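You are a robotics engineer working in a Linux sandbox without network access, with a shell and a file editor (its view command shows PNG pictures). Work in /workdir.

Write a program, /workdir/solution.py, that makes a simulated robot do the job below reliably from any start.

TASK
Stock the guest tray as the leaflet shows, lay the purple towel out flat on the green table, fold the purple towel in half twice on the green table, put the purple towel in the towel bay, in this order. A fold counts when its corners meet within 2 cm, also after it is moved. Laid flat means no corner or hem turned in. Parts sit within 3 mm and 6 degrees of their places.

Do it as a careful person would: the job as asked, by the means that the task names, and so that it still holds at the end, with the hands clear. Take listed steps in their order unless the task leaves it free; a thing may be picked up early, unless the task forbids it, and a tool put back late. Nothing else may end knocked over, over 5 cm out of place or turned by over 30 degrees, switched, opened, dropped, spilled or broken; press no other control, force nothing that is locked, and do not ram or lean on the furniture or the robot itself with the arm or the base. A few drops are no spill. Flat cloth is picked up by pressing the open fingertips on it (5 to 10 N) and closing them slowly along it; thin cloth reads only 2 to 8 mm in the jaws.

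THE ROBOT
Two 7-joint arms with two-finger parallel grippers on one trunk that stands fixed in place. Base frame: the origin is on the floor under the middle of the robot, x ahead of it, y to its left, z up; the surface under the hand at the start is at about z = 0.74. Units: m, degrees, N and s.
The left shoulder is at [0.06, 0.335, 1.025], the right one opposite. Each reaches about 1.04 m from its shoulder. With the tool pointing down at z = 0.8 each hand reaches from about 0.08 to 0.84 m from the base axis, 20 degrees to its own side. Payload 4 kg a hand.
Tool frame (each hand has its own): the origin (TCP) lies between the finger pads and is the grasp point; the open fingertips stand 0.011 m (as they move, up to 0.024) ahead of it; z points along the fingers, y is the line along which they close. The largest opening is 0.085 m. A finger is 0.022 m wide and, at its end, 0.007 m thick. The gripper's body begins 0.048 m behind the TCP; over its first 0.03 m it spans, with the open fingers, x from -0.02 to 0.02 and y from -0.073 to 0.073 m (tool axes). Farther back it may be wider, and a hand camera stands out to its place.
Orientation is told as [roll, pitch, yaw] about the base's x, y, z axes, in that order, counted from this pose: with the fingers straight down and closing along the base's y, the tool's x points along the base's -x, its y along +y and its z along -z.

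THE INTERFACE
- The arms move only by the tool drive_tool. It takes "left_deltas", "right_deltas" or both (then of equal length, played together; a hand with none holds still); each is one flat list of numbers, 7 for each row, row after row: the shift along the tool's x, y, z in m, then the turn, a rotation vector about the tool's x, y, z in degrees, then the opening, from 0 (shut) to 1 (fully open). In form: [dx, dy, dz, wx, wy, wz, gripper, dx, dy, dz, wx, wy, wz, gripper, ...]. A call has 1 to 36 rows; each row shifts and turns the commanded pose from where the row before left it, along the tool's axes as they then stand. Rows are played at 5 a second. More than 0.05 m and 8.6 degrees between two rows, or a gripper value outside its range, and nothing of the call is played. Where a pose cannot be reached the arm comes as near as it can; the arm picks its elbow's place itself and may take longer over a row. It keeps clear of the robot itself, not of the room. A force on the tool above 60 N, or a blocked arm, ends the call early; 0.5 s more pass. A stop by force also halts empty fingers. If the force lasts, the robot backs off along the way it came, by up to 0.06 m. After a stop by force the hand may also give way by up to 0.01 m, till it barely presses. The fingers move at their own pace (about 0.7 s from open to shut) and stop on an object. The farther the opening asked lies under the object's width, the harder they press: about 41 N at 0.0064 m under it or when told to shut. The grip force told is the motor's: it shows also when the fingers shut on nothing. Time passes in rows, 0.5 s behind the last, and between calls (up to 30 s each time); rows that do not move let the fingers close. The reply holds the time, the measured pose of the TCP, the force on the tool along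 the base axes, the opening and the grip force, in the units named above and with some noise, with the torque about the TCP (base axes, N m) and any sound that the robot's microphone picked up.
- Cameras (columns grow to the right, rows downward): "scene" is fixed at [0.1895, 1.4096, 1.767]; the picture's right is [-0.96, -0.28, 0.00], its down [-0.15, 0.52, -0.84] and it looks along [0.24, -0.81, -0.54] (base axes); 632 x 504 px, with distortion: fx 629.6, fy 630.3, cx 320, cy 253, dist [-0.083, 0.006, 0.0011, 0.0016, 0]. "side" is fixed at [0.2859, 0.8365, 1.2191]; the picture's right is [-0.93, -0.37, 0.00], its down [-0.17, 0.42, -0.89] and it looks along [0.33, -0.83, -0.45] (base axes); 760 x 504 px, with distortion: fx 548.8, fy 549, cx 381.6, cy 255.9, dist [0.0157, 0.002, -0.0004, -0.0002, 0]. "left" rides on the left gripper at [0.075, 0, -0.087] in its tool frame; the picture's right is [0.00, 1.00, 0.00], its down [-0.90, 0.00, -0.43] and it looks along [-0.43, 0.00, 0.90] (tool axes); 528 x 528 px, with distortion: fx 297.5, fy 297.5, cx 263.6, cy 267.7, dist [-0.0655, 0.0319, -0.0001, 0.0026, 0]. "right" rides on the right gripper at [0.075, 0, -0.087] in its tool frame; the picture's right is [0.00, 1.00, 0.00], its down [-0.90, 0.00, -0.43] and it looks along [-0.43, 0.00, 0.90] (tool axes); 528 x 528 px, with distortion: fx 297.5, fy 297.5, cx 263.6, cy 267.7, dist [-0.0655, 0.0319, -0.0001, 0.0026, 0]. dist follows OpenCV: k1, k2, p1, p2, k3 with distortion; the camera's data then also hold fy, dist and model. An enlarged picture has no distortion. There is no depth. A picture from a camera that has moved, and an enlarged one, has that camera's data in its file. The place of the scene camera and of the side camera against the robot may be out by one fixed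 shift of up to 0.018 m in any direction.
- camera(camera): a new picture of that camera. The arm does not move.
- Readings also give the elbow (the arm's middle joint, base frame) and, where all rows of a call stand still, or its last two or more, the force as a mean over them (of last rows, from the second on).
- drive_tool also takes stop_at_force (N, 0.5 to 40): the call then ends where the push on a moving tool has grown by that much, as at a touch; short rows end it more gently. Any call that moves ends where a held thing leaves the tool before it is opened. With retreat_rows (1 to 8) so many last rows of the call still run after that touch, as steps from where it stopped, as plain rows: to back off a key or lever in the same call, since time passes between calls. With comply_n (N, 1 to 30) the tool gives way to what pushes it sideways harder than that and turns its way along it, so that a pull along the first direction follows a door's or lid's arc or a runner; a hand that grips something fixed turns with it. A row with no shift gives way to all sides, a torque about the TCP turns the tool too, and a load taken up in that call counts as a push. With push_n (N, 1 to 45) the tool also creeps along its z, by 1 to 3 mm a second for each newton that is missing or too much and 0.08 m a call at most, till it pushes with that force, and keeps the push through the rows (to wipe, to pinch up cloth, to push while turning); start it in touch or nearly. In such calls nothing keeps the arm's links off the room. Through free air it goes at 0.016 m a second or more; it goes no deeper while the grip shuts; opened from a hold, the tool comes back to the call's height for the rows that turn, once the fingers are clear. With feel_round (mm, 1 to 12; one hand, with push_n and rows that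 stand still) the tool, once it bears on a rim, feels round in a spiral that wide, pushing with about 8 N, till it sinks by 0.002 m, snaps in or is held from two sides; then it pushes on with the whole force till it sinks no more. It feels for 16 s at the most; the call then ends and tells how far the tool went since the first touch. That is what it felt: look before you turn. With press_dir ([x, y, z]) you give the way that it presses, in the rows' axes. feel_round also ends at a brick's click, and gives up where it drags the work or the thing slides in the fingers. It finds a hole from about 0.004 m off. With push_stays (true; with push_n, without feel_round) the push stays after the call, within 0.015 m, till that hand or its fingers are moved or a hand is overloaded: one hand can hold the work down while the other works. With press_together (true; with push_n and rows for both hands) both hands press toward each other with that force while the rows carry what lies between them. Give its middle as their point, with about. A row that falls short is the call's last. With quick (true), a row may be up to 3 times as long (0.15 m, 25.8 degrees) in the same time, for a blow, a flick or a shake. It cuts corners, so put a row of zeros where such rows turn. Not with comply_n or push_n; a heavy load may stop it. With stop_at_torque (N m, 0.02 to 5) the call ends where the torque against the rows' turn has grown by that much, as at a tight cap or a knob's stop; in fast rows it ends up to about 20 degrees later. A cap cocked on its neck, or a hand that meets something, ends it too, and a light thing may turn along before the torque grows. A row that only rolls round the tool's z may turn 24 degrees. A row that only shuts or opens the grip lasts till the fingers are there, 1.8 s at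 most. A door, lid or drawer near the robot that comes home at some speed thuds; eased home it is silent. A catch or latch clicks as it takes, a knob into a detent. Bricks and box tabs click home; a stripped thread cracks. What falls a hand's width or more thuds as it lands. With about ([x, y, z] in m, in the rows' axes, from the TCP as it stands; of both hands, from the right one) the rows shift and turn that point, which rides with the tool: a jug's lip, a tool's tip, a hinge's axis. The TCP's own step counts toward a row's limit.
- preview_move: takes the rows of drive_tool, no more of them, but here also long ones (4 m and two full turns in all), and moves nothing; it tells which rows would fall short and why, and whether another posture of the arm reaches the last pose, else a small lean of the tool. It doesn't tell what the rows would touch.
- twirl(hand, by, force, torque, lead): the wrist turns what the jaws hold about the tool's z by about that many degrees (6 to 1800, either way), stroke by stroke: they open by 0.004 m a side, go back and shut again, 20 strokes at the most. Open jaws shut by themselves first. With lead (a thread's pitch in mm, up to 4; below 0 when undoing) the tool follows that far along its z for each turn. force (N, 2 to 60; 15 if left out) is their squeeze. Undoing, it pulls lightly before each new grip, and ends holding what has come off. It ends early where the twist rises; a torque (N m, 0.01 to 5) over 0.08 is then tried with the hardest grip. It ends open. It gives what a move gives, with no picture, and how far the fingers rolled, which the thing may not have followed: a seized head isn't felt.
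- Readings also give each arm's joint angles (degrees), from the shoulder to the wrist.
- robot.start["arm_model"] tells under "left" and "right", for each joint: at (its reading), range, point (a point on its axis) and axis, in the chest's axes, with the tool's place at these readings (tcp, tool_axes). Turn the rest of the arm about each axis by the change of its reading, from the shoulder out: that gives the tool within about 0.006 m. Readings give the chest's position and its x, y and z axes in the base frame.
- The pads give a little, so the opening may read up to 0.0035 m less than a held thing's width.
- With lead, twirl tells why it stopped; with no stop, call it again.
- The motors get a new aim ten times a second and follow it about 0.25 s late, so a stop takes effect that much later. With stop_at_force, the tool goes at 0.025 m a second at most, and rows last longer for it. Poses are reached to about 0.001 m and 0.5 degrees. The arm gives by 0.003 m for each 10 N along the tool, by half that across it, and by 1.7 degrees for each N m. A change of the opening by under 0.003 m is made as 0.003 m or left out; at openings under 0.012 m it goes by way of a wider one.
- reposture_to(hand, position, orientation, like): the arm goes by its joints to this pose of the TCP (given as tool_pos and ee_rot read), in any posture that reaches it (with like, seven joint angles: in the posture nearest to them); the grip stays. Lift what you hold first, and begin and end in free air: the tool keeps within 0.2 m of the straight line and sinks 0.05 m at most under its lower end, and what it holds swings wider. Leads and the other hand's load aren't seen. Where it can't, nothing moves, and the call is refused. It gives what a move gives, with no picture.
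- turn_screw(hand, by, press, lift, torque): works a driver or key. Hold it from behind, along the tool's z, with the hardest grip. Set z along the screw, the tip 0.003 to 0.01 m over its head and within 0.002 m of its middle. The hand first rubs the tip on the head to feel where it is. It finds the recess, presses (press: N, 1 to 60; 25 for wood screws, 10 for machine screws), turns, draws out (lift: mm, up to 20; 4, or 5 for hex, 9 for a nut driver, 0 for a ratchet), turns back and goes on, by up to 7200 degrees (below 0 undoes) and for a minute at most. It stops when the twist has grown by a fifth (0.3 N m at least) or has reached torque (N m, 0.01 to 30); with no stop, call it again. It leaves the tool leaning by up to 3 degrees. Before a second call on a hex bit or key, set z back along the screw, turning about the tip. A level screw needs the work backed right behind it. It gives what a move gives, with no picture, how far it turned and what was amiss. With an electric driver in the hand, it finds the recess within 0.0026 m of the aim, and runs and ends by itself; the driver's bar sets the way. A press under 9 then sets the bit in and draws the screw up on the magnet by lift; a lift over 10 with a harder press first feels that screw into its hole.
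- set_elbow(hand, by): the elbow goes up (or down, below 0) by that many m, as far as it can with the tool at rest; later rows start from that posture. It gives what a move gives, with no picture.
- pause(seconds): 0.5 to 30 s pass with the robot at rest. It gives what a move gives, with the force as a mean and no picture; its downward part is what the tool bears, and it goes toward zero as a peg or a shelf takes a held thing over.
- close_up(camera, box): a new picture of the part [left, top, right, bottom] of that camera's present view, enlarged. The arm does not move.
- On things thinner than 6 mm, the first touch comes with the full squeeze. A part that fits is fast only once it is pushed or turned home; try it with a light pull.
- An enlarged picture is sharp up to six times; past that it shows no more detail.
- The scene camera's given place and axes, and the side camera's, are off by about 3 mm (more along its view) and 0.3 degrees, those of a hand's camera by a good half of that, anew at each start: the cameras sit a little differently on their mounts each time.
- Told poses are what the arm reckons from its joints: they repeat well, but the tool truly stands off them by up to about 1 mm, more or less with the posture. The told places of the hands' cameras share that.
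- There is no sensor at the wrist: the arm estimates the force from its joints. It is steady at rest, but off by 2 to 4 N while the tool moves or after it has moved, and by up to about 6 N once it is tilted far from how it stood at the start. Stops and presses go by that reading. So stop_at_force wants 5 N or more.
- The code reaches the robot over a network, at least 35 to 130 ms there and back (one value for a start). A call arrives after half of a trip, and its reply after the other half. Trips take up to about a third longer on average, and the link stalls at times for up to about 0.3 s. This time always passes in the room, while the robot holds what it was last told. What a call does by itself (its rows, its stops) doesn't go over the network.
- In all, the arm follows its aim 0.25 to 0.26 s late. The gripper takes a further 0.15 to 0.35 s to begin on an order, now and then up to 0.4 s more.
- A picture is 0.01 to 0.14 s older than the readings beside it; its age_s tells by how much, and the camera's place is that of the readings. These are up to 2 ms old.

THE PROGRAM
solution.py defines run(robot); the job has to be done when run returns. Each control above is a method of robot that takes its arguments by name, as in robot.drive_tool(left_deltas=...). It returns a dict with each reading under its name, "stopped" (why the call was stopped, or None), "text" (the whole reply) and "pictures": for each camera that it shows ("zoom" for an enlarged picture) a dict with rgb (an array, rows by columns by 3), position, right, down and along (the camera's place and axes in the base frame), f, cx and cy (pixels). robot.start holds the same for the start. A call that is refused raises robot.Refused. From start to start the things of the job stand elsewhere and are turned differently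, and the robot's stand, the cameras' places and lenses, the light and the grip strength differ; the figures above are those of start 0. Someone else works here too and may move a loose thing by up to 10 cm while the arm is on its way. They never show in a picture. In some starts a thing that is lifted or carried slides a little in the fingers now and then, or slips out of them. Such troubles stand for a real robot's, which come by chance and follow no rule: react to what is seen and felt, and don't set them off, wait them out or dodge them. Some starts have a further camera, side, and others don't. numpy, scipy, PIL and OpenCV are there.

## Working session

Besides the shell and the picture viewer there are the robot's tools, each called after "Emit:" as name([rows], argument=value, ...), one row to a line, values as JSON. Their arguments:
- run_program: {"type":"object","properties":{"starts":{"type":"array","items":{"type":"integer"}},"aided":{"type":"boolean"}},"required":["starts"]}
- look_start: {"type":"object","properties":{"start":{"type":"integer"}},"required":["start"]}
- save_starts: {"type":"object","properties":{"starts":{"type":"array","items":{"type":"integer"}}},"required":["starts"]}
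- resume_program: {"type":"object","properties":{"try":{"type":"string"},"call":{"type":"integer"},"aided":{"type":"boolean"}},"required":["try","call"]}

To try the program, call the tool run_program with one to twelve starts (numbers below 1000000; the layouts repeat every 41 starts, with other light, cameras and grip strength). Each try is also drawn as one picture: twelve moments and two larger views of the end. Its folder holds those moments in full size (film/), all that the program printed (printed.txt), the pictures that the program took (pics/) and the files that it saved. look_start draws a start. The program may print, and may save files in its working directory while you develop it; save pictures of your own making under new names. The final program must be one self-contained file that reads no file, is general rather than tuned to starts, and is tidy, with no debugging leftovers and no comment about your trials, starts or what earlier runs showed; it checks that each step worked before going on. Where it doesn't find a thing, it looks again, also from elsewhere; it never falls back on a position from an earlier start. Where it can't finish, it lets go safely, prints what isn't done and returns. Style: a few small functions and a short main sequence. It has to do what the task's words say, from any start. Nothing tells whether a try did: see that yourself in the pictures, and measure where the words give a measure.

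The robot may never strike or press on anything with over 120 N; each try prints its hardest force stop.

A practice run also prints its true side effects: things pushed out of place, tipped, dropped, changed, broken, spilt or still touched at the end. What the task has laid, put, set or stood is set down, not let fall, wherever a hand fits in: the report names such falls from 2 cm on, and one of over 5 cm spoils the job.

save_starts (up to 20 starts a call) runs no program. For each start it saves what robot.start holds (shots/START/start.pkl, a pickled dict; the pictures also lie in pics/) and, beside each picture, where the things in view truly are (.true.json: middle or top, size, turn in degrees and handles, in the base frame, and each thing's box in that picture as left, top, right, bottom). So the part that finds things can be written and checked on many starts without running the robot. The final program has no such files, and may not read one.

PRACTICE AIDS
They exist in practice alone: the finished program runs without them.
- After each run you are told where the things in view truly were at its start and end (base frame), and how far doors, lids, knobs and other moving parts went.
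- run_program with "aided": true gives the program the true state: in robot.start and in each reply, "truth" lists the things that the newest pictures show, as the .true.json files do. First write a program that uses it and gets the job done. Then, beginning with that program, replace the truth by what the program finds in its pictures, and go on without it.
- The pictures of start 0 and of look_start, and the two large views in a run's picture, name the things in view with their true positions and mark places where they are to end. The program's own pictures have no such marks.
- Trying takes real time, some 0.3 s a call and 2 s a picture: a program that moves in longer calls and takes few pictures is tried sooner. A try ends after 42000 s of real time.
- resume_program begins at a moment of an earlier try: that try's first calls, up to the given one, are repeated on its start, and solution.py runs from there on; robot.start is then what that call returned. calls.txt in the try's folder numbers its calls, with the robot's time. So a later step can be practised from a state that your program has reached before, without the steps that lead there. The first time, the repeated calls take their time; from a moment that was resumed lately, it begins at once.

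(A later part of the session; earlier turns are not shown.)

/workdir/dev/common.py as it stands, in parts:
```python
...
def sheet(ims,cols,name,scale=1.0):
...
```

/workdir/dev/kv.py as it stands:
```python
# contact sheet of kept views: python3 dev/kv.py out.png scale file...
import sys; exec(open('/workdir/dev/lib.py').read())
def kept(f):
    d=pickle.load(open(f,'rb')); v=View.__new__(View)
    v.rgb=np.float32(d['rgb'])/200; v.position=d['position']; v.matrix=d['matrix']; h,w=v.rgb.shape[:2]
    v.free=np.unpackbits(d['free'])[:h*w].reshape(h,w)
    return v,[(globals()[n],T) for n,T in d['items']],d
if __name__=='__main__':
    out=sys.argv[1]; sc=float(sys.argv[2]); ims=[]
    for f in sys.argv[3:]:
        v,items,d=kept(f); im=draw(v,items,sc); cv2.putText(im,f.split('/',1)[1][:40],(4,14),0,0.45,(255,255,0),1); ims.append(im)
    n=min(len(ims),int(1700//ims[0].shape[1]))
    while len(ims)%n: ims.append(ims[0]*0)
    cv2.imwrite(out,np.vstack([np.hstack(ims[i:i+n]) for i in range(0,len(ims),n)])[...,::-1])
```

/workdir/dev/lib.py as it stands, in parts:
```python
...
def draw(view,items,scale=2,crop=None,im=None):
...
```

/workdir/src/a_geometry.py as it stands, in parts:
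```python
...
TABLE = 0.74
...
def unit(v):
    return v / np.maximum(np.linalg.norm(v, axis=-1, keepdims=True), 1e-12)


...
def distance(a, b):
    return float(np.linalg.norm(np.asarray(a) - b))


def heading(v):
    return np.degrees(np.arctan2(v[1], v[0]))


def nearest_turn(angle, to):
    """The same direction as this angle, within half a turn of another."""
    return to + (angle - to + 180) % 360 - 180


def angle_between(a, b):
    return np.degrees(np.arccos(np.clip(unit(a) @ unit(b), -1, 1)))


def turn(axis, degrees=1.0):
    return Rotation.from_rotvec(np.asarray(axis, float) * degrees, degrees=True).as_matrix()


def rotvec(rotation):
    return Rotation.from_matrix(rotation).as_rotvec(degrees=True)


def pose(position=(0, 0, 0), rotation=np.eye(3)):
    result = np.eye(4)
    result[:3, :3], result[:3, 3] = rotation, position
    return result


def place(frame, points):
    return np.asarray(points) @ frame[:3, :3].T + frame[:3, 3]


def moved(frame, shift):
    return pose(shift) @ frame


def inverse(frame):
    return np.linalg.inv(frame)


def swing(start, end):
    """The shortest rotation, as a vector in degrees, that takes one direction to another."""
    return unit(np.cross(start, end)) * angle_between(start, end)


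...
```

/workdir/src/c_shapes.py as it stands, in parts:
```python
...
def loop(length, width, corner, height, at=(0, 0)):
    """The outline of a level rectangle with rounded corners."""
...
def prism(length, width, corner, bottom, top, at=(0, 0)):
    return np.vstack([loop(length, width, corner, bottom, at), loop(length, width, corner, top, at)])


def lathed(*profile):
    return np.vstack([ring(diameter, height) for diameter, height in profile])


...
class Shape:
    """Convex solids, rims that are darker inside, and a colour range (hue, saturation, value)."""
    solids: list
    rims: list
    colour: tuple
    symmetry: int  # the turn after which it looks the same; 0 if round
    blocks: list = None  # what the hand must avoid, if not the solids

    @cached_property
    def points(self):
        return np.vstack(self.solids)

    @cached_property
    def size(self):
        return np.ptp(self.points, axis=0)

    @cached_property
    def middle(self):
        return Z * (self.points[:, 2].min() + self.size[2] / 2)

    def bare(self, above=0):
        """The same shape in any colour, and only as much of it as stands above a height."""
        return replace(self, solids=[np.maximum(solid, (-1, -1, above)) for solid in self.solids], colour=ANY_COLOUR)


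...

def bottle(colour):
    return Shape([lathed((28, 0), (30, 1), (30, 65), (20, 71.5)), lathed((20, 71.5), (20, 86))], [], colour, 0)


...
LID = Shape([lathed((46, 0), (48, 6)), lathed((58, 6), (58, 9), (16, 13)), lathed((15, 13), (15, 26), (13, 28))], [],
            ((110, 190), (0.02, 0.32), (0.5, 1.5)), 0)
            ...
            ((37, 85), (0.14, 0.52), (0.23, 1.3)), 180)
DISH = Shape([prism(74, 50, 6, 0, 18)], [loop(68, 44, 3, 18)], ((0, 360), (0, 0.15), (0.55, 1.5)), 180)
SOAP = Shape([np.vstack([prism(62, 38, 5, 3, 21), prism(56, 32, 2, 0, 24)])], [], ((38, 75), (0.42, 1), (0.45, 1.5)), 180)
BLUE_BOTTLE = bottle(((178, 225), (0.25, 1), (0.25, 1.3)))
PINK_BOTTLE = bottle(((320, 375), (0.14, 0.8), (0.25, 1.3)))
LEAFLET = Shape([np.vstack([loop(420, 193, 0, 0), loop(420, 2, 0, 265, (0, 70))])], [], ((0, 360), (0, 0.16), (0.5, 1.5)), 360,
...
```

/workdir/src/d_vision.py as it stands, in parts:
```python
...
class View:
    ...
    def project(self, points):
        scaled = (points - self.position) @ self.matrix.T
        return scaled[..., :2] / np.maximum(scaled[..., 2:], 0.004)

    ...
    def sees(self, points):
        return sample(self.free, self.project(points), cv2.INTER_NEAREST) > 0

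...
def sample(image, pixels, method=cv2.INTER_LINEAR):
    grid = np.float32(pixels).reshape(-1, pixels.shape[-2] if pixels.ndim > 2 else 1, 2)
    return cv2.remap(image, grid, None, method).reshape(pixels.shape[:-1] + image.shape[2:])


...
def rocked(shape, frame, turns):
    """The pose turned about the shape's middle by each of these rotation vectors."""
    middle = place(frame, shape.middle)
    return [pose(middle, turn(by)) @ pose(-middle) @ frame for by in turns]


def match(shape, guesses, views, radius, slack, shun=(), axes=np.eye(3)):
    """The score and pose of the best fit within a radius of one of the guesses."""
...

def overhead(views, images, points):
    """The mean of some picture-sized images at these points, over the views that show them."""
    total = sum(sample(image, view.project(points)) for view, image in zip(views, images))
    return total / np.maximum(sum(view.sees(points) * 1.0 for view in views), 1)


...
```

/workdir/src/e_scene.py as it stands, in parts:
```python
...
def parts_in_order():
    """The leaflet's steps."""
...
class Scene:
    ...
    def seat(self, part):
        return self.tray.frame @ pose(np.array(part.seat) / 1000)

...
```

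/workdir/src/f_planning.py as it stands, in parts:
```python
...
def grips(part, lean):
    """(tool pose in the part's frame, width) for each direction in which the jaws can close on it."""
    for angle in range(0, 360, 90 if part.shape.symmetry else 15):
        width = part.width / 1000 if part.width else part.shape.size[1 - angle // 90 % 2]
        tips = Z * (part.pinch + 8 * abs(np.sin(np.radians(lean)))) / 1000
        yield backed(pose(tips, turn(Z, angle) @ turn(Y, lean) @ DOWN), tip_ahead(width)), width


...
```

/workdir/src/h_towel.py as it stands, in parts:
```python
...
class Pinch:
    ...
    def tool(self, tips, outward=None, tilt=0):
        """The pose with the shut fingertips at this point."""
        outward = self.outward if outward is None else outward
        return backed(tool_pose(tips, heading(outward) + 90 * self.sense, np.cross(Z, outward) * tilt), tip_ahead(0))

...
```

View /workdir/view/a.png

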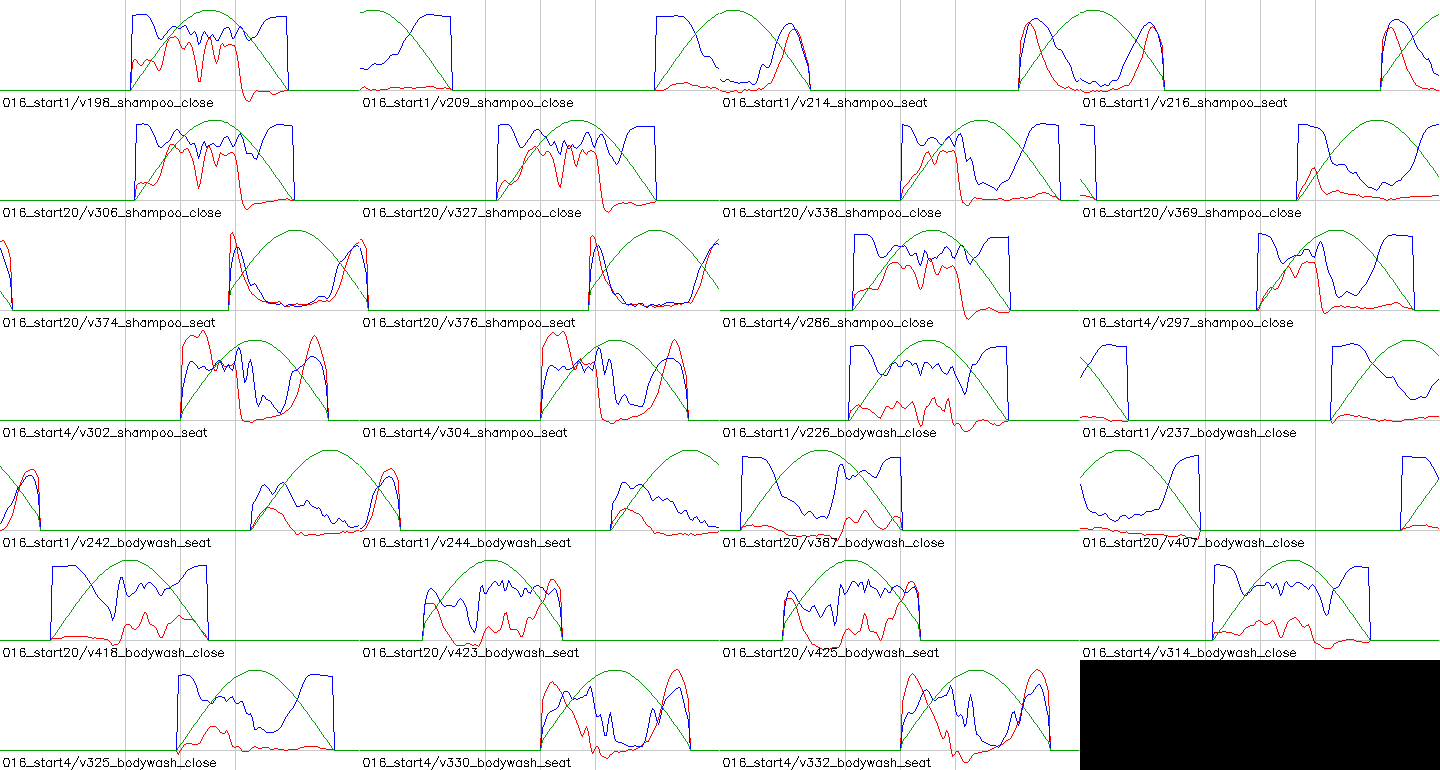

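```bash
cd /workdir && cat > dev/t21.py <<'E'
import sys; sys.argv=['x']; __name__='k'; exec(open('/workdir/dev/kv.py').read())
def slid_fit(v,shape,tool,held,rad,slack):
    axes=tool[:3,:3]
    slid=[moved(tool@pose(rotation=turn(Y,a))@held,-Z*d) for a in range(-12,13,3) for d in np.arange(0,0.0121,0.002)]
    return match(shape,slid,[v],rad,slack,axes=axes)
for f in sorted(glob.glob('runs/016_start20/v*_seat.pkl'))+sorted(glob.glob('runs/016_start1/v*_seat.pkl'))[::2]:
    v,items,d=kept(f); shape,F=items[0]; tool=d['tools']['right']
    part=[p for p in parts_in_order() if p.shape is shape][0]
    m=place(F,shape.middle); ts=[t for t in d['truth'] if 'size' in t and 'centre' in t and abs(t['size'][0]-shape.size[0])<0.0016 and abs(t['size'][2]-shape.size[2])<0.002]
    t=min(ts,key=lambda t:distance(m,t['centre']))
    # nominal grip
    H=inverse(tool)@F; lean=round(angle_between(tool[:3,2],-Z)/15)*15
    best=min(((g,w) for l in (lean,-lean) for g,w in grips(part,l)),key=lambda g:np.linalg.norm(rotvec(g[0][:3,:3]@H[:3,:3])))
    held=inverse(best[0]); held[1,3]=H[1,3]; ax=tool[:3,:3]
    e=lambda G:'%s p%.1f'%(np.round((place(G,shape.middle)-t['centre'])@ax*1000,1),(rotvec(G[:3,:3]@(tool@held)[:3,:3].T)@ax)[1])
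    s0,G0=match(shape.bare(),[tool@held],[v],0.002,(2,0.6,0.05,0.4,0.4,0.3),axes=ax)
    s1,G1=slid_fit(v,shape.bare(),tool,held,0.0012,(0.5,0.6,2,0.5,3,0.5))
    print(f[9:-9].ljust(28),'tilt',t['tilt'],'used',e(F),'| still %.2f'%s0,e(G0),'| slid %.2f'%s1,e(G1))
E
python3 dev/t21.py | sed 's/  */ /g'
```

```text
start20/v030_cup tilt 0 used [-0.7 -0.2 0.2] p-0.0 | still 0.84 [-0.2 -0.2 -0.6] p-0.0 | slid 0.83 [-0.6 -0.2 -0.1] p-0.0
start20/v032_cup tilt 0 used [-1.3 -0.2 -0.4] p0.0 | still 0.84 [-0.9 -0.2 -1.2] p-0.0 | slid 0.83 [-1.2 -0.2 -0.7] p0.0
start20/v079_lid tilt 0 used [-1.3 0.5 -0.3] p-0.3 | still 0.63 [-1. 0.4 -1. ] p-0.1 | slid 0.66 [-1.1 0.4 -0.8] p-1.4
start20/v081_lid tilt 1 used [-1.4 0.5 -0.3] p-0.4 | still 0.64 [-1.1 0.5 -1. ] p-0.0 | slid 0.66 [-1.2 0.5 -0.9] p-1.3
start20/v106_toothbrushbox tilt 0 used [-0.6 -0.5 -0.1] p-0.3 | still 0.79 [-0.8 -0.4 0.2] p-0.2 | slid 0.80 [-1.4 -0.3 1.1] p0.2
start20/v108_toothbrushbox tilt 0 used [-1. 0.1 -0.6] p-0.3 | still 0.80 [-1.2 0.4 -0.3] p-0.1 | slid 0.82 [-1.3 0.4 -0.1] p-0.1
start20/v134_toothbrushbox tilt 0 used [-2. 0.1 1. ] p-0.1 | still 0.65 [-1.3 0.1 0.4] p-0.0 | slid 0.68 [-4.1 0.1 1.7] p-1.9
start20/v136_toothbrushbox tilt 0 used [-1.5 0.3 0.2] p-0.1 | still 0.54 [-0.7 0.3 -0.4] p0.0 | slid 0.57 [-4.1 0.2 1.4] p-1.9
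start20/v142_toothbrushbox tilt 0 used [-1.5 0.6 0.1] p-0.1 | still 0.55 [-0.8 0.5 -0.4] p-0.0 | slid 0.55 [-1.4 0.5 0.5] p0.6
start20/v148_toothbrushbox tilt 0 used [-2.3 0.5 0.7] p-0.2 | still 0.55 [-1.4 0.5 -0.1] p-0.1 | slid 0.58 [-4.8 0.4 1.8] p-1.9
start20/v154_toothbrushbox tilt 1 used [-1.6 -0.4 1.4] p-0.3 | still 0.55 [-0.5 -0.4 0.5] p-0.1 | slid 0.57 [-4. -0.5 2.5] p-1.7
start20/v160_toothbrushbox tilt 1 used [-1.7 0.5 0.9] p-0.3 | still 0.57 [-0.8 0.5 0.2] p-0.0 | slid 0.56 [-1.3 0.5 1.1] p0.7
start20/v166_toothbrushbox tilt 1 used [-1.6 0.5 0.5] p-0.4 | still 0.56 [-0.7 0.5 -0.1] p-0.1 | slid 0.55 [-1. 0.5 0.7] p1.0
start20/v196_toothbrushbox tilt 1 used [ 1.1 -1. -1.8] p-0.9 | still 0.56 [ 3. -1.6 -2.2] p-0.0 | slid 0.67 [ 0.5 -1.1 -0.9] p-1.0
start20/v198_toothbrushbox tilt 0 used [ 0.8 -1. -1.5] p-1.1 | still 0.58 [ 2.5 -1. -2. ] p-0.3 | slid 0.64 [ 1.6 -0.2 -0.7] p-0.2
start20/v226_soapdish tilt 0 used [-3.4 1.7 3.4] p-2.1 | still 0.60 [ 4.3 2.2 -4.5] p0.0 | slid 0.76 [-2.8 1.4 2.1] p-3.5
start20/v228_soapdish tilt 2 used [-3.6 -1.7 4. ] p-2.0 | still 0.73 [ 3.2 -1. -3.7] p0.2 | slid 0.79 [-3.7 -1.7 4. ] p-1.9
start20/v267_soapdish tilt 1 used [-3.8 1.5 4.2] p-4.2 | still 0.59 [ 3. 1. -3.7] p0.4 | slid 0.77 [-2.1 1.1 2. ] p-3.7
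start20/v269_soapdish tilt 5 used [-3.4 1.2 4.2] p-4.1 | still 0.72 [ 4. 1.4 -3.5] p-0.4 | slid 0.79 [-2. 1.3 2.4] p-4.8
start20/v294_soap tilt 1 used [-1.4 0.4 0.5] p-3.0 | still 0.58 [ 3.1 2. -4.8] p0.0 | slid 0.93 [-1.4 0.4 0.5] p-2.6
start20/v296_soap tilt 2 used [-1.6 -0.2 0.7] p-3.0 | still 0.63 [ 2.6 1.4 -4.5] p0.0 | slid 0.94 [-1.7 -0.2 0.7] p-3.0
start20/v374_shampoo tilt 0 used [-0.8 0.8 -0.5] p0.4 | still 0.83 [-0.9 0.8 -0.4] p0.4 | slid 0.83 [-0.6 0.8 -0.9] p0.3
start20/v376_shampoo tilt 0 used [-1. 0.4 0.3] p0.5 | still 0.82 [-1.1 0.5 0.4] p0.4 | slid 0.82 [ 1.1 0.7 -0.1] p3.6
start20/v423_bodywash tilt 0 used [-1. -0.5 -0.3] p0.5 | still 0.84 [-0.9 -0.5 -0.4] p0.5 | slid 0.85 [-1.3 -0.6 0. ] p0.8
start20/v425_bodywash tilt 0 used [-0.7 0.2 -0.3] p0.6 | still 0.85 [-0.7 0.2 -0.4] p0.5 | slid 0.85 [-0.5 0.2 -0.6] p0.5
start1/v030_cup tilt 0 used [ 0.6 0.1 -0.1] p0.6 | still 0.84 [ 0.7 0.1 -0.4] p0.5 | slid 0.85 [ 1.2 0.2 -0.7] p-0.4
start1/v058_lid tilt 1 used [ 0.8 -0.1 0.1] p-0.3 | still 0.64 [ 1.1 -0.1 -0.7] p-0.1 | slid 0.66 [ 0.9 -0.1 -0.3] p-0.8
start1/v085_toothbrushbox tilt 0 used [0.1 0.4 0.3] p-0.3 | still 0.77 [ 0.4 0.6 -0. ] p-0.3 | slid 0.80 [-1.1 0.4 2.2] p0.3
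start1/v093_toothbrushbox tilt 0 used [1. 0.6 0.1] p-0.3 | still 0.79 [ 1.2 0.5 -0.1] p-0.4 | slid 0.80 [-0.4 0.6 2.1] p0.3
start1/v122_toothbrushbox tilt 0 used [0.2 0.3 0.5] p-0.0 | still 0.74 [ 0.2 -0.2 0.5] p-0.0 | slid 0.72 [0.3 0.3 0.3] p-0.1
start1/v154_soapdish tilt 0 used [1.3 0. 0.2] p-0.1 | still 0.75 [1.3 0.3 0.3] p-0.1 | slid 0.86 [-2.4 1.4 4.6] p-3.5
start1/v162_soapdish tilt 0 used [ 1.2 0.3 -0.5] p0.0 | still 0.76 [ 1. 0.1 -0.4] p-0.0 | slid 0.86 [-2.8 1.5 4.2] p-3.6
start1/v189_soap tilt 0 used [0.2 0.3 0.5] p0.2 | still 0.87 [ 0.8 -0.1 -0.4] p0.1 | slid 0.93 [-0.4 0.3 1.6] p0.0
start1/v216_shampoo tilt 0 used [ 0.5 -0.6 -0.4] p0.5 | still 0.81 [ 0.3 -0.6 -0.1] p0.4 | slid 0.81 [-3.2 -0.4 -0.2] p-5.3
start1/v244_bodywash tilt 1 used [ 0.4 -0.1 0.1] p0.2 | still 0.79 [ 0.3 -0.1 0.4] p0.2 | slid 0.79 [-0.6 -0.1 1.6] p0.8
```

```bash
cd /workdir && cat > dev/t22.py <<'E'
import sys; sys.argv=['x']; __name__='k'; exec(open('/workdir/dev/kv.py').read())
ims=[]
for f in ['runs/016_start1/v154_soapdish_seat.pkl','runs/016_start20/v136_toothbrushbox_seat.pkl','runs/016_start20/v198_toothbrushbox_seat.pkl']+glob.glob('runs/016_start20/v*_soapdish_check.pkl')+glob.glob('runs/016_start1/v*_soapdish_check.pkl'):
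    v,items,d=kept(f); shape,F=items[0]
    ims.append(draw(v,items[:1],2.3,crop=(place(F,shape.middle),115)))
sheet(ims,3,'view/a.png')
E
python3 dev/t22.py
```

```text
(no output)
```

View /workdir/view/a.png

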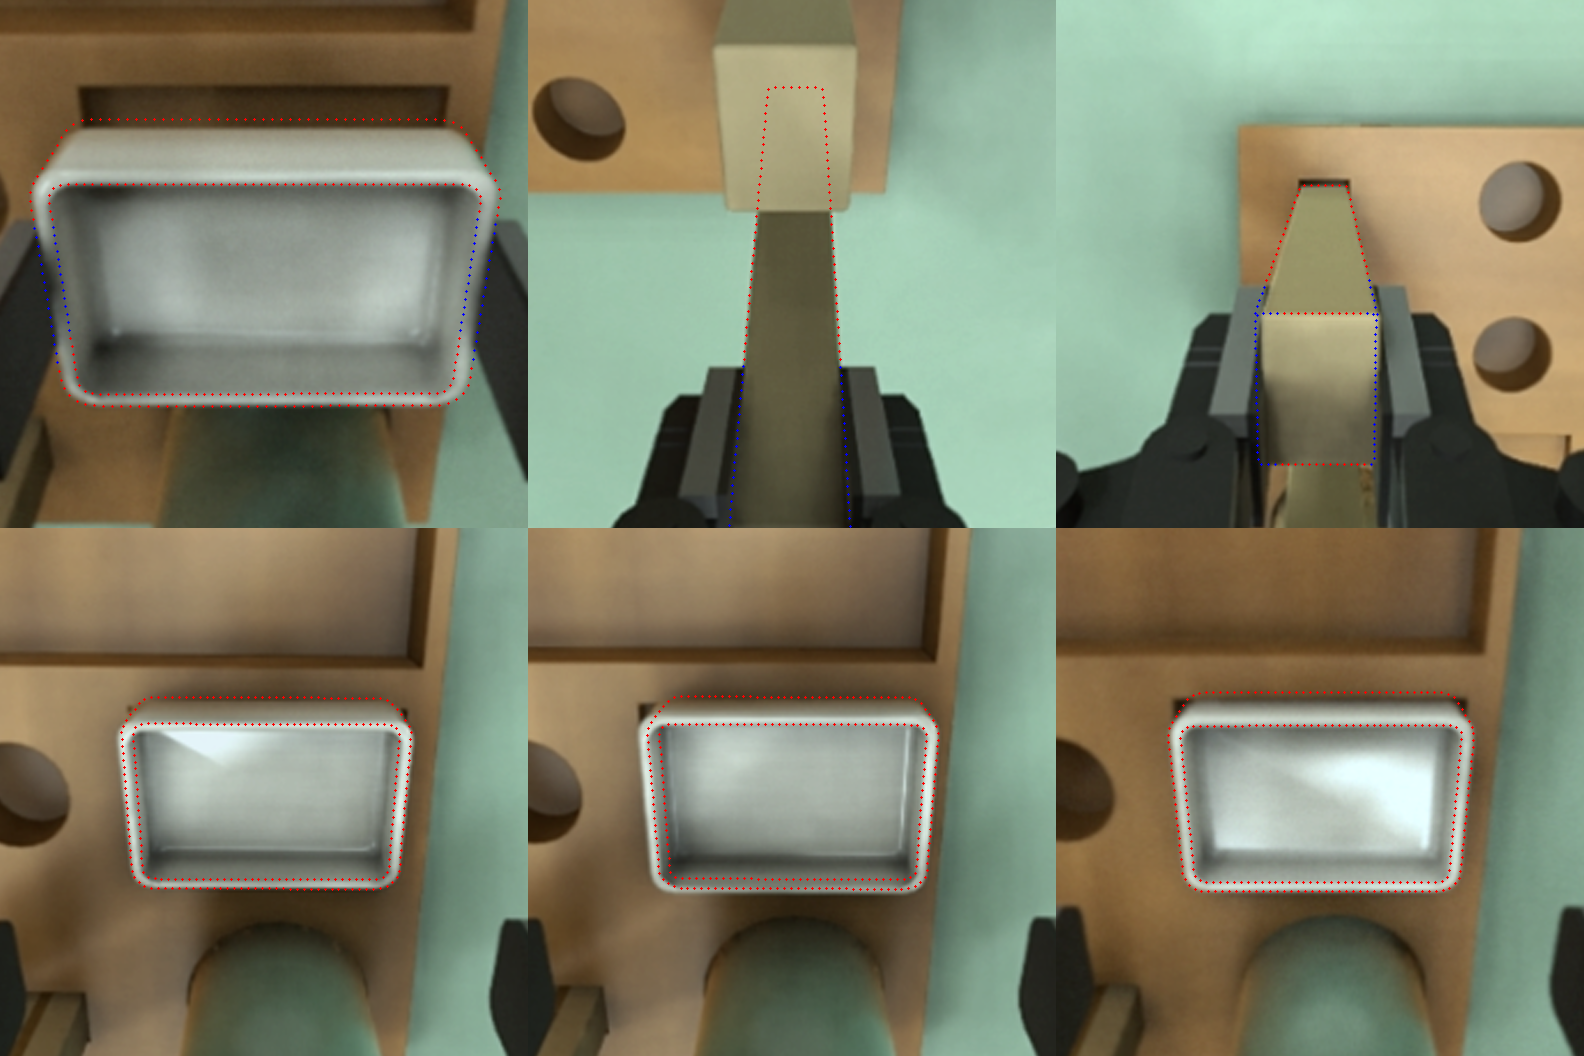

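```bash
cd /workdir && cat > dev/t23.py <<'E'
import sys; sys.argv=['x']; __name__='k'; exec(open('/workdir/dev/kv.py').read())
def dish(r,inner=(68,44,3),top=0.0):
    loops=[loop(74-2*r*(1-np.sin(a)),50-2*r*(1-np.sin(a)),max(6-r*(1-np.sin(a)),1),r*(1-np.cos(a))) for a in np.radians((0,45,90))]
    return Shape([np.vstack(loops+[loop(74,50,6,18-top),loop(74-2*top,50-2*top,6-top,18)])],[loop(*inner,18)],DISH.colour,180)
fs=sorted(glob.glob('runs/016_start*/v*_soapdish_seat.pkl'))+sorted(glob.glob('runs/016_start*/v*_soapdish_check.pkl'))
K=[kept(f) for f in fs]
for name,sh in (('r3',dish(3)),('r4.5',dish(4.5)),('r4.5 t.7',dish(4.5,top=0.7)),('r4.5 in68.6',dish(4.5,(68.6,44.6,3)))):
  print(name)
  for f,(v,items,d) in zip(fs,K):
    F=items[0][1]; tool=d['tools']['right']; ax=tool[:3,:3]; t=[t for t in d['truth'] if t['name']=='white soap dish'][0]
    guesses=[moved(G,Z*h) for G in rocked(sh,F,[ax[:,1]*a for a in (-6,-3,0,3,6)]) for h in (-0.004,-0.002,0,0.002,0.004)]
    s,G=match(sh.bare(),guesses,[v],0.005,(3,3,3,3,4,3),axes=ax)
    print('  ',f[9:-4].ljust(28),'true tilt',t['tilt'],'z',t['centre'][2],'fit %.2f'%s,np.round((place(G,sh.middle)-t['centre'])@ax*1000,1),np.round(swing(Z,G[:3,2])@ax,1)[:2])
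E
python3 dev/t23.py | sed 's/  */ /g'
```

```text
r3
 start1/v154_soapdish_seat true tilt 0 z 0.794 fit 0.91 [0.4 0. 1.3] [-0.3 -0.7]
 start1/v156_soapdish_seat true tilt 0 z 0.783 fit 0.91 [-0.3 0.1 1. ] [-0.2 -0.8]
 start1/v162_soapdish_seat true tilt 0 z 0.782 fit 0.91 [0.1 0.1 0.7] [-0.2 -1. ]
 start20/v226_soapdish_seat true tilt 0 z 0.79 fit 0.77 [-1.1 1.1 1. ] [ 0.4 -1.8]
 start20/v228_soapdish_seat true tilt 2 z 0.787 fit 0.83 [-0.8 0. 0.6] [-0.1 2.8]
 start20/v267_soapdish_seat true tilt 1 z 0.788 fit 0.82 [-0.5 0.2 -0.1] [-0.1 -1.4]
 start20/v269_soapdish_seat true tilt 5 z 0.787 fit 0.81 [-1.3 1.1 2.1] [-0.4 1. ]
 start4/v248_soapdish_seat true tilt 0 z 0.794 fit 0.80 [-1.4 -1.8 4. ] [ 0.8 -5.7]
 start4/v250_soapdish_seat true tilt 0 z 0.783 fit 0.82 [-0.4 0.4 1.4] [ 0.4 -0.8]
 start1/v168_soapdish_check true tilt 0 z 0.769 fit 0.93 [ 1. -0.6 0.6] [-0.1 -0.5]
 start20/v235_soapdish_check true tilt 0 z 0.775 fit 0.91 [-0.6 0.1 0.1] [ 0.3 -2.5]
 start20/v275_soapdish_check true tilt 7 z 0.772 fit 0.88 [-1.7 0.9 3.8] [1.2 2.8]
 start4/v256_soapdish_check true tilt 0 z 0.769 fit 0.91 [0.8 0.1 0.7] [ 0.1 -0.5]
r4.5
 start1/v154_soapdish_seat true tilt 0 z 0.794 fit 0.89 [ 1.8 -0.1 -0.4] [-0.3 0.5]
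 start1/v156_soapdish_seat true tilt 0 z 0.783 fit 0.90 [0.2 0.3 0.4] [-0.3 -0.3]
 start1/v162_soapdish_seat true tilt 0 z 0.782 fit 0.91 [ 1. 0.2 -0.2] [-0.4 -0.4]
 start20/v226_soapdish_seat true tilt 0 z 0.79 fit 0.82 [ 0.4 -0. -0.8] [ 0.5 -0.2]
 start20/v228_soapdish_seat true tilt 2 z 0.787 fit 0.83 [-0. -0.3 0.1] [-0.1 2.1]
 start20/v267_soapdish_seat true tilt 1 z 0.788 fit 0.81 [ 0.1 -0.1 -0.1] [ 0.3 -1.2]
 start20/v269_soapdish_seat true tilt 5 z 0.787 fit 0.82 [-0.6 0.9 1.7] [ 0.6 -0.4]
 start4/v248_soapdish_seat true tilt 0 z 0.794 fit 0.81 [ 0.3 -0.6 1.9] [ 0.3 -3.8]
 start4/v250_soapdish_seat true tilt 0 z 0.783 fit 0.83 [0.2 0.4 1.3] [ 0.3 -2.1]
 start1/v168_soapdish_check true tilt 0 z 0.769 fit 0.93 [ 1. -0.6 0.6] [-0.1 -0.5]
 start20/v235_soapdish_check true tilt 0 z 0.775 fit 0.91 [-0.5 0.1 0.3] [-0.1 -2. ]
 start20/v275_soapdish_check true tilt 7 z 0.772 fit 0.90 [0. 0. 0.1] [0.2 6.2]
 start4/v256_soapdish_check true tilt 0 z 0.769 fit 0.91 [0.6 0.1 0.8] [ 0. -0.8]
r4.5 t.7
 start1/v154_soapdish_seat true tilt 0 z 0.794 fit 0.92 [0.9 0. 0.5] [-0.3 -0.8]
 start1/v156_soapdish_seat true tilt 0 z 0.783 fit 0.91 [ 0.4 0. -0.2] [-0.5 -0.6]
 start1/v162_soapdish_seat true tilt 0 z 0.782 fit 0.92 [ 0.9 0.1 -0.4] [-0.4 -0.8]
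 start20/v226_soapdish_seat true tilt 0 z 0.79 fit 0.83 [-0.9 1.4 1.2] [ 1.7 -5.9]
 start20/v228_soapdish_seat true tilt 2 z 0.787 fit 0.86 [ 0.2 -0.2 -0.5] [-0.2 0.9]
 start20/v267_soapdish_seat true tilt 1 z 0.788 fit 0.84 [-0.7 0.8 0.9] [ 0.9 -5. ]
 start20/v269_soapdish_seat true tilt 5 z 0.787 fit 0.85 [ 0.8 -0. -0.9] [-0.3 2.3]
 start4/v248_soapdish_seat true tilt 0 z 0.794 fit 0.85 [ 0.6 -0.6 1.2] [-0.1 -4.6]
 start4/v250_soapdish_seat true tilt 0 z 0.783 fit 0.88 [0.2 0.3 1. ] [-0.2 -3.6]
 start1/v168_soapdish_check true tilt 0 z 0.769 fit 0.94 [ 1. -0.6 0.1] [-0.3 -1. ]
 start20/v235_soapdish_check true tilt 0 z 0.775 fit 0.91 [-0.3 0.1 -0.4] [ 0. -2.]
 start20/v275_soapdish_check true tilt 7 z 0.772 fit 0.90 [ 0.2 -0. -0.6] [-0. 5.8]
 start4/v256_soapdish_check true tilt 0 z 0.769 fit 0.91 [0.7 0.1 0.3] [-0.2 -1.2]
r4.5 in68.6
 start1/v154_soapdish_seat true tilt 0 z 0.794 fit 0.91 [0.7 0. 0.9] [-0.3 0.2]
 start1/v156_soapdish_seat true tilt 0 z 0.783 fit 0.91 [0. 0.2 0.5] [-0.2 0.2]
 start1/v162_soapdish_seat true tilt 0 z 0.782 fit 0.91 [ 0.7 0.1 -0. ] [-0.4 0.1]
 start20/v226_soapdish_seat true tilt 0 z 0.79 fit 0.82 [ 0.1 0.3 -0.2] [ 0.4 -1.4]
 start20/v228_soapdish_seat true tilt 2 z 0.787 fit 0.84 [-0.2 -0.2 0.3] [-0.2 1.5]
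 start20/v267_soapdish_seat true tilt 1 z 0.788 fit 0.82 [ 0.2 -0. -0.3] [-0.4 -0.5]
 start20/v269_soapdish_seat true tilt 5 z 0.787 fit 0.84 [ 0.6 -0.1 -0.3] [0.1 3.3]
 start4/v248_soapdish_seat true tilt 0 z 0.794 fit 0.83 [ 0.9 -0.2 0.9] [-0.3 -2.5]
 start4/v250_soapdish_seat true tilt 0 z 0.783 fit 0.87 [0.2 0.3 1.3] [ 0.4 -2.2]
 start1/v168_soapdish_check true tilt 0 z 0.769 fit 0.93 [ 0.8 -0.6 0.9] [-0.2 0.1]
 start20/v235_soapdish_check true tilt 0 z 0.775 fit 0.91 [-0.5 0.1 0.4] [-0.1 -0.7]
 start20/v275_soapdish_check true tilt 7 z 0.772 fit 0.90 [ 0. -0. 0.1] [-0.1 6.8]
 start4/v256_soapdish_check true tilt 0 z 0.769 fit 0.90 [0.5 0.1 1.1] [ 0. -0.]
```

```bash
cd /workdir && python3 - <<'E'
import re
p='src/c_shapes.py'; s=open(p).read()
s=s.replace("DISH = Shape([prism(74, 50, 6, 0, 18)], [loop(68, 44, 3, 18)], ((0, 360), (0, 0.15), (0.55, 1.5)), 180)",
"DISH = Shape([np.vstack([loop(65, 41, 1.5, 0), loop(71.4, 47.4, 4.7, 1.3), prism(74, 50, 6, 4.5, 18)])], [loop(68.6, 44.6, 3, 18)],\n             ((0, 360), (0, 0.15), (0.55, 1.5)), 180)")
open(p,'w').write(s)
E
cat > dev/t24.py <<'E'
import sys; sys.argv=['x']; __name__='k'; exec(open('/workdir/dev/kv.py').read())
ims=[]
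for f in sorted(glob.glob('runs/016_start*/v*_check.pkl'),key=lambda f:f.split('_')[-2]):
    v,items,d=kept(f); sh,F=items[0]; tool=d['tools']['right']; ax=tool[:3,:3]; part=[p for p in parts_in_order() if p.shape is sh][0]
    m=place(F,sh.middle); t=min([t for t in d['truth'] if 'size' in t and 'centre' in t and abs(t['size'][0]-sh.size[0])<0.0016 and abs(t['size'][2]-sh.size[2])<0.002],key=lambda t:distance(m,t['centre']))
    home=pose((*F[:2,3],TABLE+part.seat[2]/1000),turn(swing(F[:3,2],Z))@F[:3,:3])
    guesses=[home,moved(home,Z*part.depth)]+[moved(G,Z*0.003) for G in rocked(sh,home,[turn(Z,a)@ax[:,1]*6 for a in (0,90,180,270)])]
    s,G=match(sh.bare(above=part.depth if part.depth>0.008 else 0),guesses,[v],0.005,(3,3,3,4,4,3),axes=ax)
    print(f[9:-10].ljust(28),'true tilt',t['tilt'],'z',t['centre'][2],'fit %.2f'%s,np.round((place(G,sh.middle)-t['centre'])@ax*1000,1),np.round(swing(Z,G[:3,2])@ax,1)[:2])
    if sh is LID: ims.append(draw(v,[(sh,home)],5,crop=(m,52)))
for f in sorted(glob.glob('runs/016_start*/v*_lid_seat.pkl'))[::3][:3]:
    v,items,d=kept(f); ims.append(draw(v,items[:1],2.6,crop=(place(items[0][1],LID.middle),100)))
sheet(ims,3,'view/a.png')
E
python3 dev/t24.py | sed 's/  */ /g'
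```

```text
start4/v339_bodywash true tilt 0 z 0.788 fit 0.88 [ 2. 0.3 -1.4] [-0.1 1.4]
start20/v432_bodywash true tilt 0 z 0.788 fit 0.89 [ 0.5 -0.9 -1.2] [0.2 1.5]
start1/v251_bodywash true tilt 0 z 0.788 fit 0.85 [ 0.4 -0.6 -0.5] [1. 0.]
start4/v132_cup true tilt 0 z 0.791 fit 0.83 [ 0.9 -0.3 0.1] [0.8 1.2]
start20/v039_cup true tilt 0 z 0.791 fit 0.84 [-0. 0.8 -0.5] [-0. 1.]
start1/v039_cup true tilt 0 z 0.791 fit 0.79 [-0.7 -0.2 0.9] [-0.4 -0.9]
start4/v160_lid true tilt 0 z 0.836 fit 0.75 [-0.1 0.7 -0.4] [0.1 0.6]
start20/v087_lid true tilt 0 z 0.836 fit 0.66 [-0.7 -0.3 -1.7] [-0.2 1.5]
start1/v066_lid true tilt 0 z 0.836 fit 0.65 [ 0.2 0.8 -1.5] [2.9 1.9]
start4/v311_shampoo true tilt 0 z 0.788 fit 0.91 [ 1.2 -0.6 -1.6] [0.6 0.9]
start20/v383_shampoo true tilt 0 z 0.788 fit 0.90 [-0.9 -0. -2.2] [ 0. -1.8]
start1/v223_shampoo true tilt 0 z 0.788 fit 0.92 [ 1. 0.2 -1.3] [0.3 0.6]
start4/v283_soap true tilt 0 z 0.776 fit 0.96 [ 0. -0.7 -0.5] [-1.5 6.6]
start20/v303_soap true tilt 7 z 0.779 fit 0.93 [-0.5 0.3 0.8] [-0.5 6.3]
start1/v195_soap true tilt 0 z 0.776 fit 0.96 [ 0.7 -0.5 0.8] [ 0.2 -1.9]
start4/v256_soapdish true tilt 0 z 0.769 fit 0.90 [0.5 0.1 1.1] [-0. -0.1]
start20/v275_soapdish true tilt 7 z 0.772 fit 0.90 [ 0. -0. 0.1] [-0.1 6.9]
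start20/v235_soapdish true tilt 0 z 0.775 fit 0.91 [-0.5 0. 0.3] [-0.1 -0.6]
start1/v168_soapdish true tilt 0 z 0.769 fit 0.93 [ 0.9 -0.6 0.8] [-0.2 0.3]
start4/v201_toothbrushbox true tilt 0 z 0.825 fit 0.88 [ 2.2 0.3 -2.5] [-0.3 0.5]
start4/v229_toothbrushbox true tilt 0 z 0.825 fit 0.87 [-2.9 -0.4 1.6] [ 0.1 -1.9]
start20/v115_toothbrushbox true tilt 0 z 0.825 fit 0.79 [-0.1 -0.2 -0.7] [0.3 0.4]
start20/v206_toothbrushbox true tilt 0 z 0.825 fit 0.92 [-6.7 -1.3 -4. ] [ 0.2 -5.5]
start1/v100_toothbrushbox true tilt 0 z 0.825 fit 0.78 [ 0.3 0.3 -1.6] [ 0.1 -1. ]
start1/v135_toothbrushbox true tilt 0 z 0.825 fit 0.86 [ 1. 0.1 -1. ] [-0.2 0.3]
```

View /workdir/view/a.png

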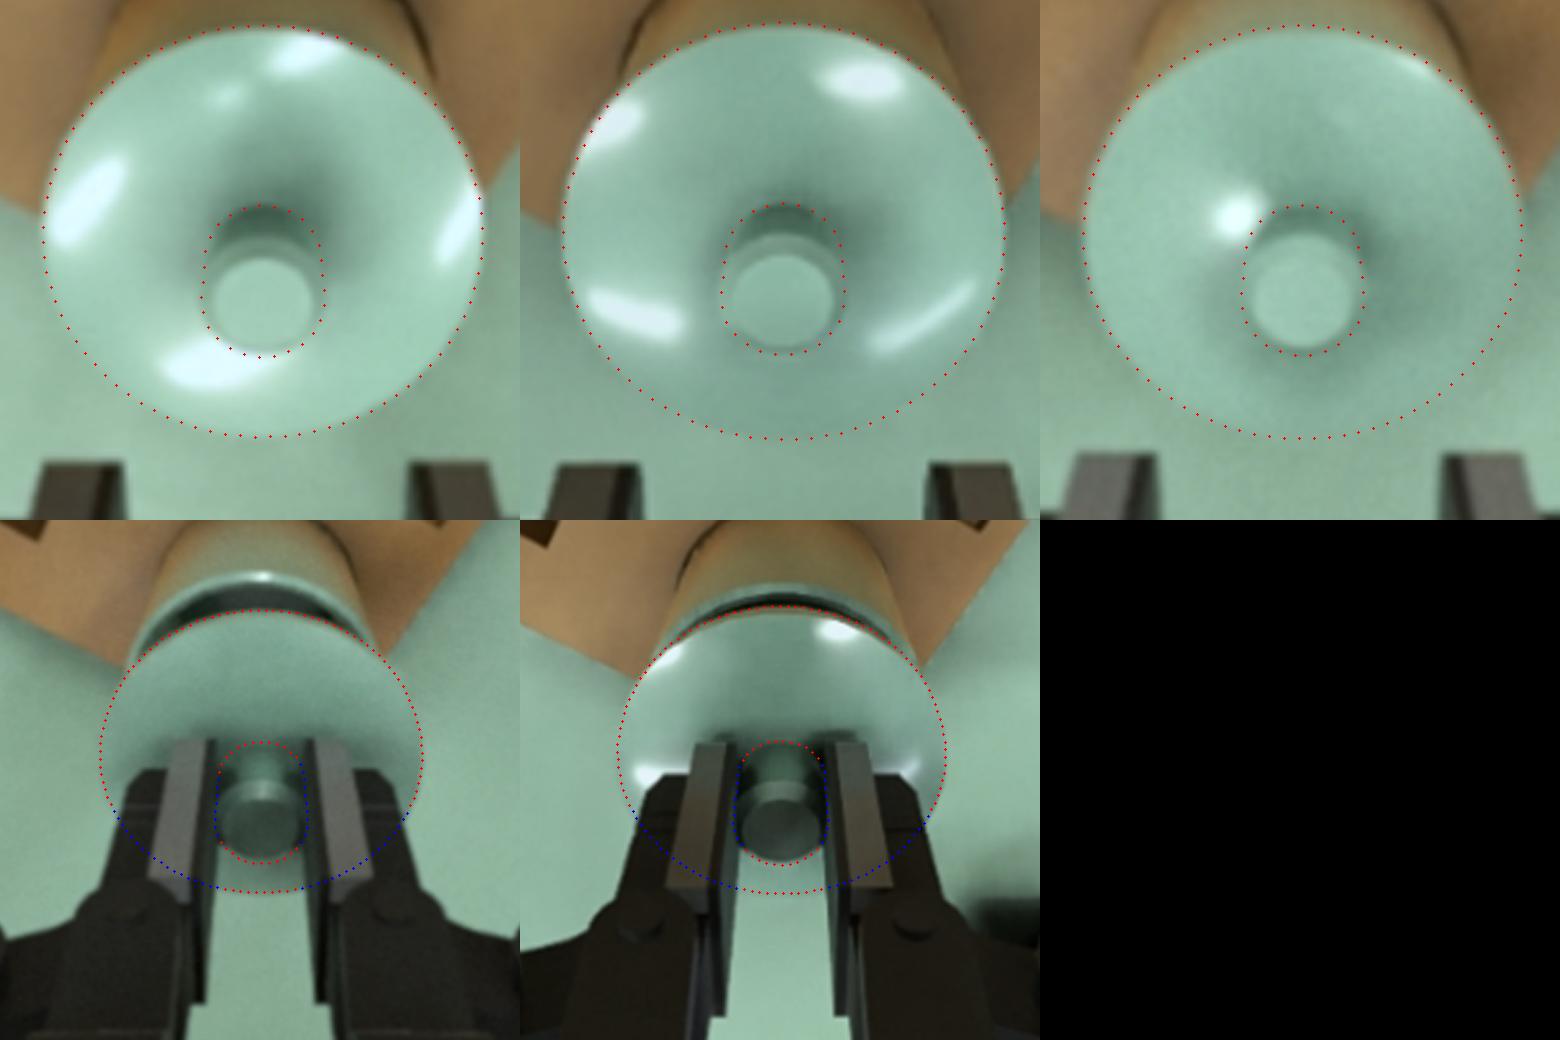

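```bash
cd /workdir && cp -r src src_034 && python3 - <<'E'
def sub(p,a,b):
    s=open(p).read(); assert s.count(a)==1,(p,a,s.count(a)); open(p,'w').write(s.replace(a,b))
# ---- shapes
sub('src/c_shapes.py','''    blocks: list = None  # what the hand must avoid, if not the solids
''','''    blocks: list = None  # what the hand must avoid, if not the solids
    label: float = 0  # how far the lettering on a bottle reaches round it, either way from its -y
''')
sub('src/c_shapes.py','''def bottle(colour):
    return Shape([lathed((28, 0), (30, 1), (30, 65), (20, 71.5)), lathed((20, 71.5), (20, 86))], [], colour, 0)''',
'''def bottle(colour, label):
    return Shape([lathed((28, 0), (30, 1), (30, 65), (20, 71.5)), lathed((20, 71.5), (20, 86))], [], colour, 0, label=label)''')
sub('src/c_shapes.py',"(0.25, 1), (0.25, 1.3)))","(0.25, 1), (0.25, 1.3)), 60)")
sub('src/c_shapes.py',"(0.14, 0.8), (0.25, 1.3)))","(0.14, 0.8), (0.25, 1.3)), 54)")
# ---- vision
sub('src/d_vision.py','''def overhead(views''','''def contrast(view, frame, points, plain, normals):
    """How much whiter points on a part are than plain ones near them, and how squarely the view faces them."""
    whiteness = np.log(view.rgb.min(-1) + 0.05)
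    points, plain = place(frame, points), place(frame, plain)
    facing = (unit(view.position - points) * (normals @ frame[:3, :3].T)).sum(-1) * view.sees(points) * view.sees(plain)
    return (sample(whiteness, view.project(points)) - sample(whiteness, view.project(plain))).mean(0), facing.mean(0)


def by_label(shape, frame, view):
    """A bottle's pose, spun so that its label is where the view shows it, or else on the hidden side."""
    angles = np.arange(360)
    normals = np.array([turn(Z, angle) @ -Y for angle in angles])
    band = 0.015 * normals + Z * np.arange(0.042, 0.0515, 0.001)[:, None, None]
    ink, facing = contrast(view, frame, band, band * (1, 1, 0.5) + 0.035 * Z, normals)
    evidence = (np.clip(ink, 0, 0.16) - 0.08) * np.maximum(facing / facing.max() - 0.2, 0) ** 2 - 1e-4 * facing
    return frame @ pose(rotation=turn(Z, ndimage.uniform_filter1d(evidence, 2 * shape.label + 1, mode='wrap').argmax()))


def overhead(views''')
E
cat > dev/t25.py <<'E'
import sys; sys.argv=['x']; __name__='k'; exec(open('/workdir/dev/kv.py').read())
for pat,name in (('shampoo_close','shampoo bottle'),('bodywash_close','body wash bottle')):
    for f in sorted(glob.glob(f'runs/0*/v*{pat}.pkl')):
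        v,items,d=kept(f); sh,F=items[0]; m=place(F,sh.middle)
        ts=[t for t in d.get('truth') or [] if t['name']==name and t['tilt']<3 and distance(t['centre'],m)<0.01]
        if not ts: continue
        G=by_label(sh,F,v); cam=nearest_turn(heading(v.position-m)-(ts[0]['yaw']-90),0)
        print(f[5:-10],'camera off label %.0f'%cam,'err %.1f'%nearest_turn(heading(G[:3,0])-ts[0]['yaw'],0))
E
python3 dev/t25.py
```

```text
016_start1/v198_shampoo camera off label 29 err -0.6
016_start1/v209_shampoo camera off label -168 err 88.6
016_start20/v306_shampoo camera off label 33 err -0.0
016_start20/v327_shampoo camera off label 37 err 0.6
016_start20/v338_shampoo camera off label 80 err -0.5
016_start20/v369_shampoo camera off label 116 err 25.4
016_start4/v286_shampoo camera off label 31 err 1.0
016_start4/v297_shampoo camera off label 75 err 0.2
016_start1/v226_bodywash camera off label 28 err -4.5
016_start1/v237_bodywash camera off label 149 err -31.7
016_start20/v387_bodywash camera off label -80 err -1.6
016_start20/v407_bodywash camera off label -139 err 40.7
016_start20/v418_bodywash camera off label -51 err -3.6
016_start4/v314_bodywash camera off label 31 err -3.7
016_start4/v325_bodywash camera off label 75 err -4.0
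```

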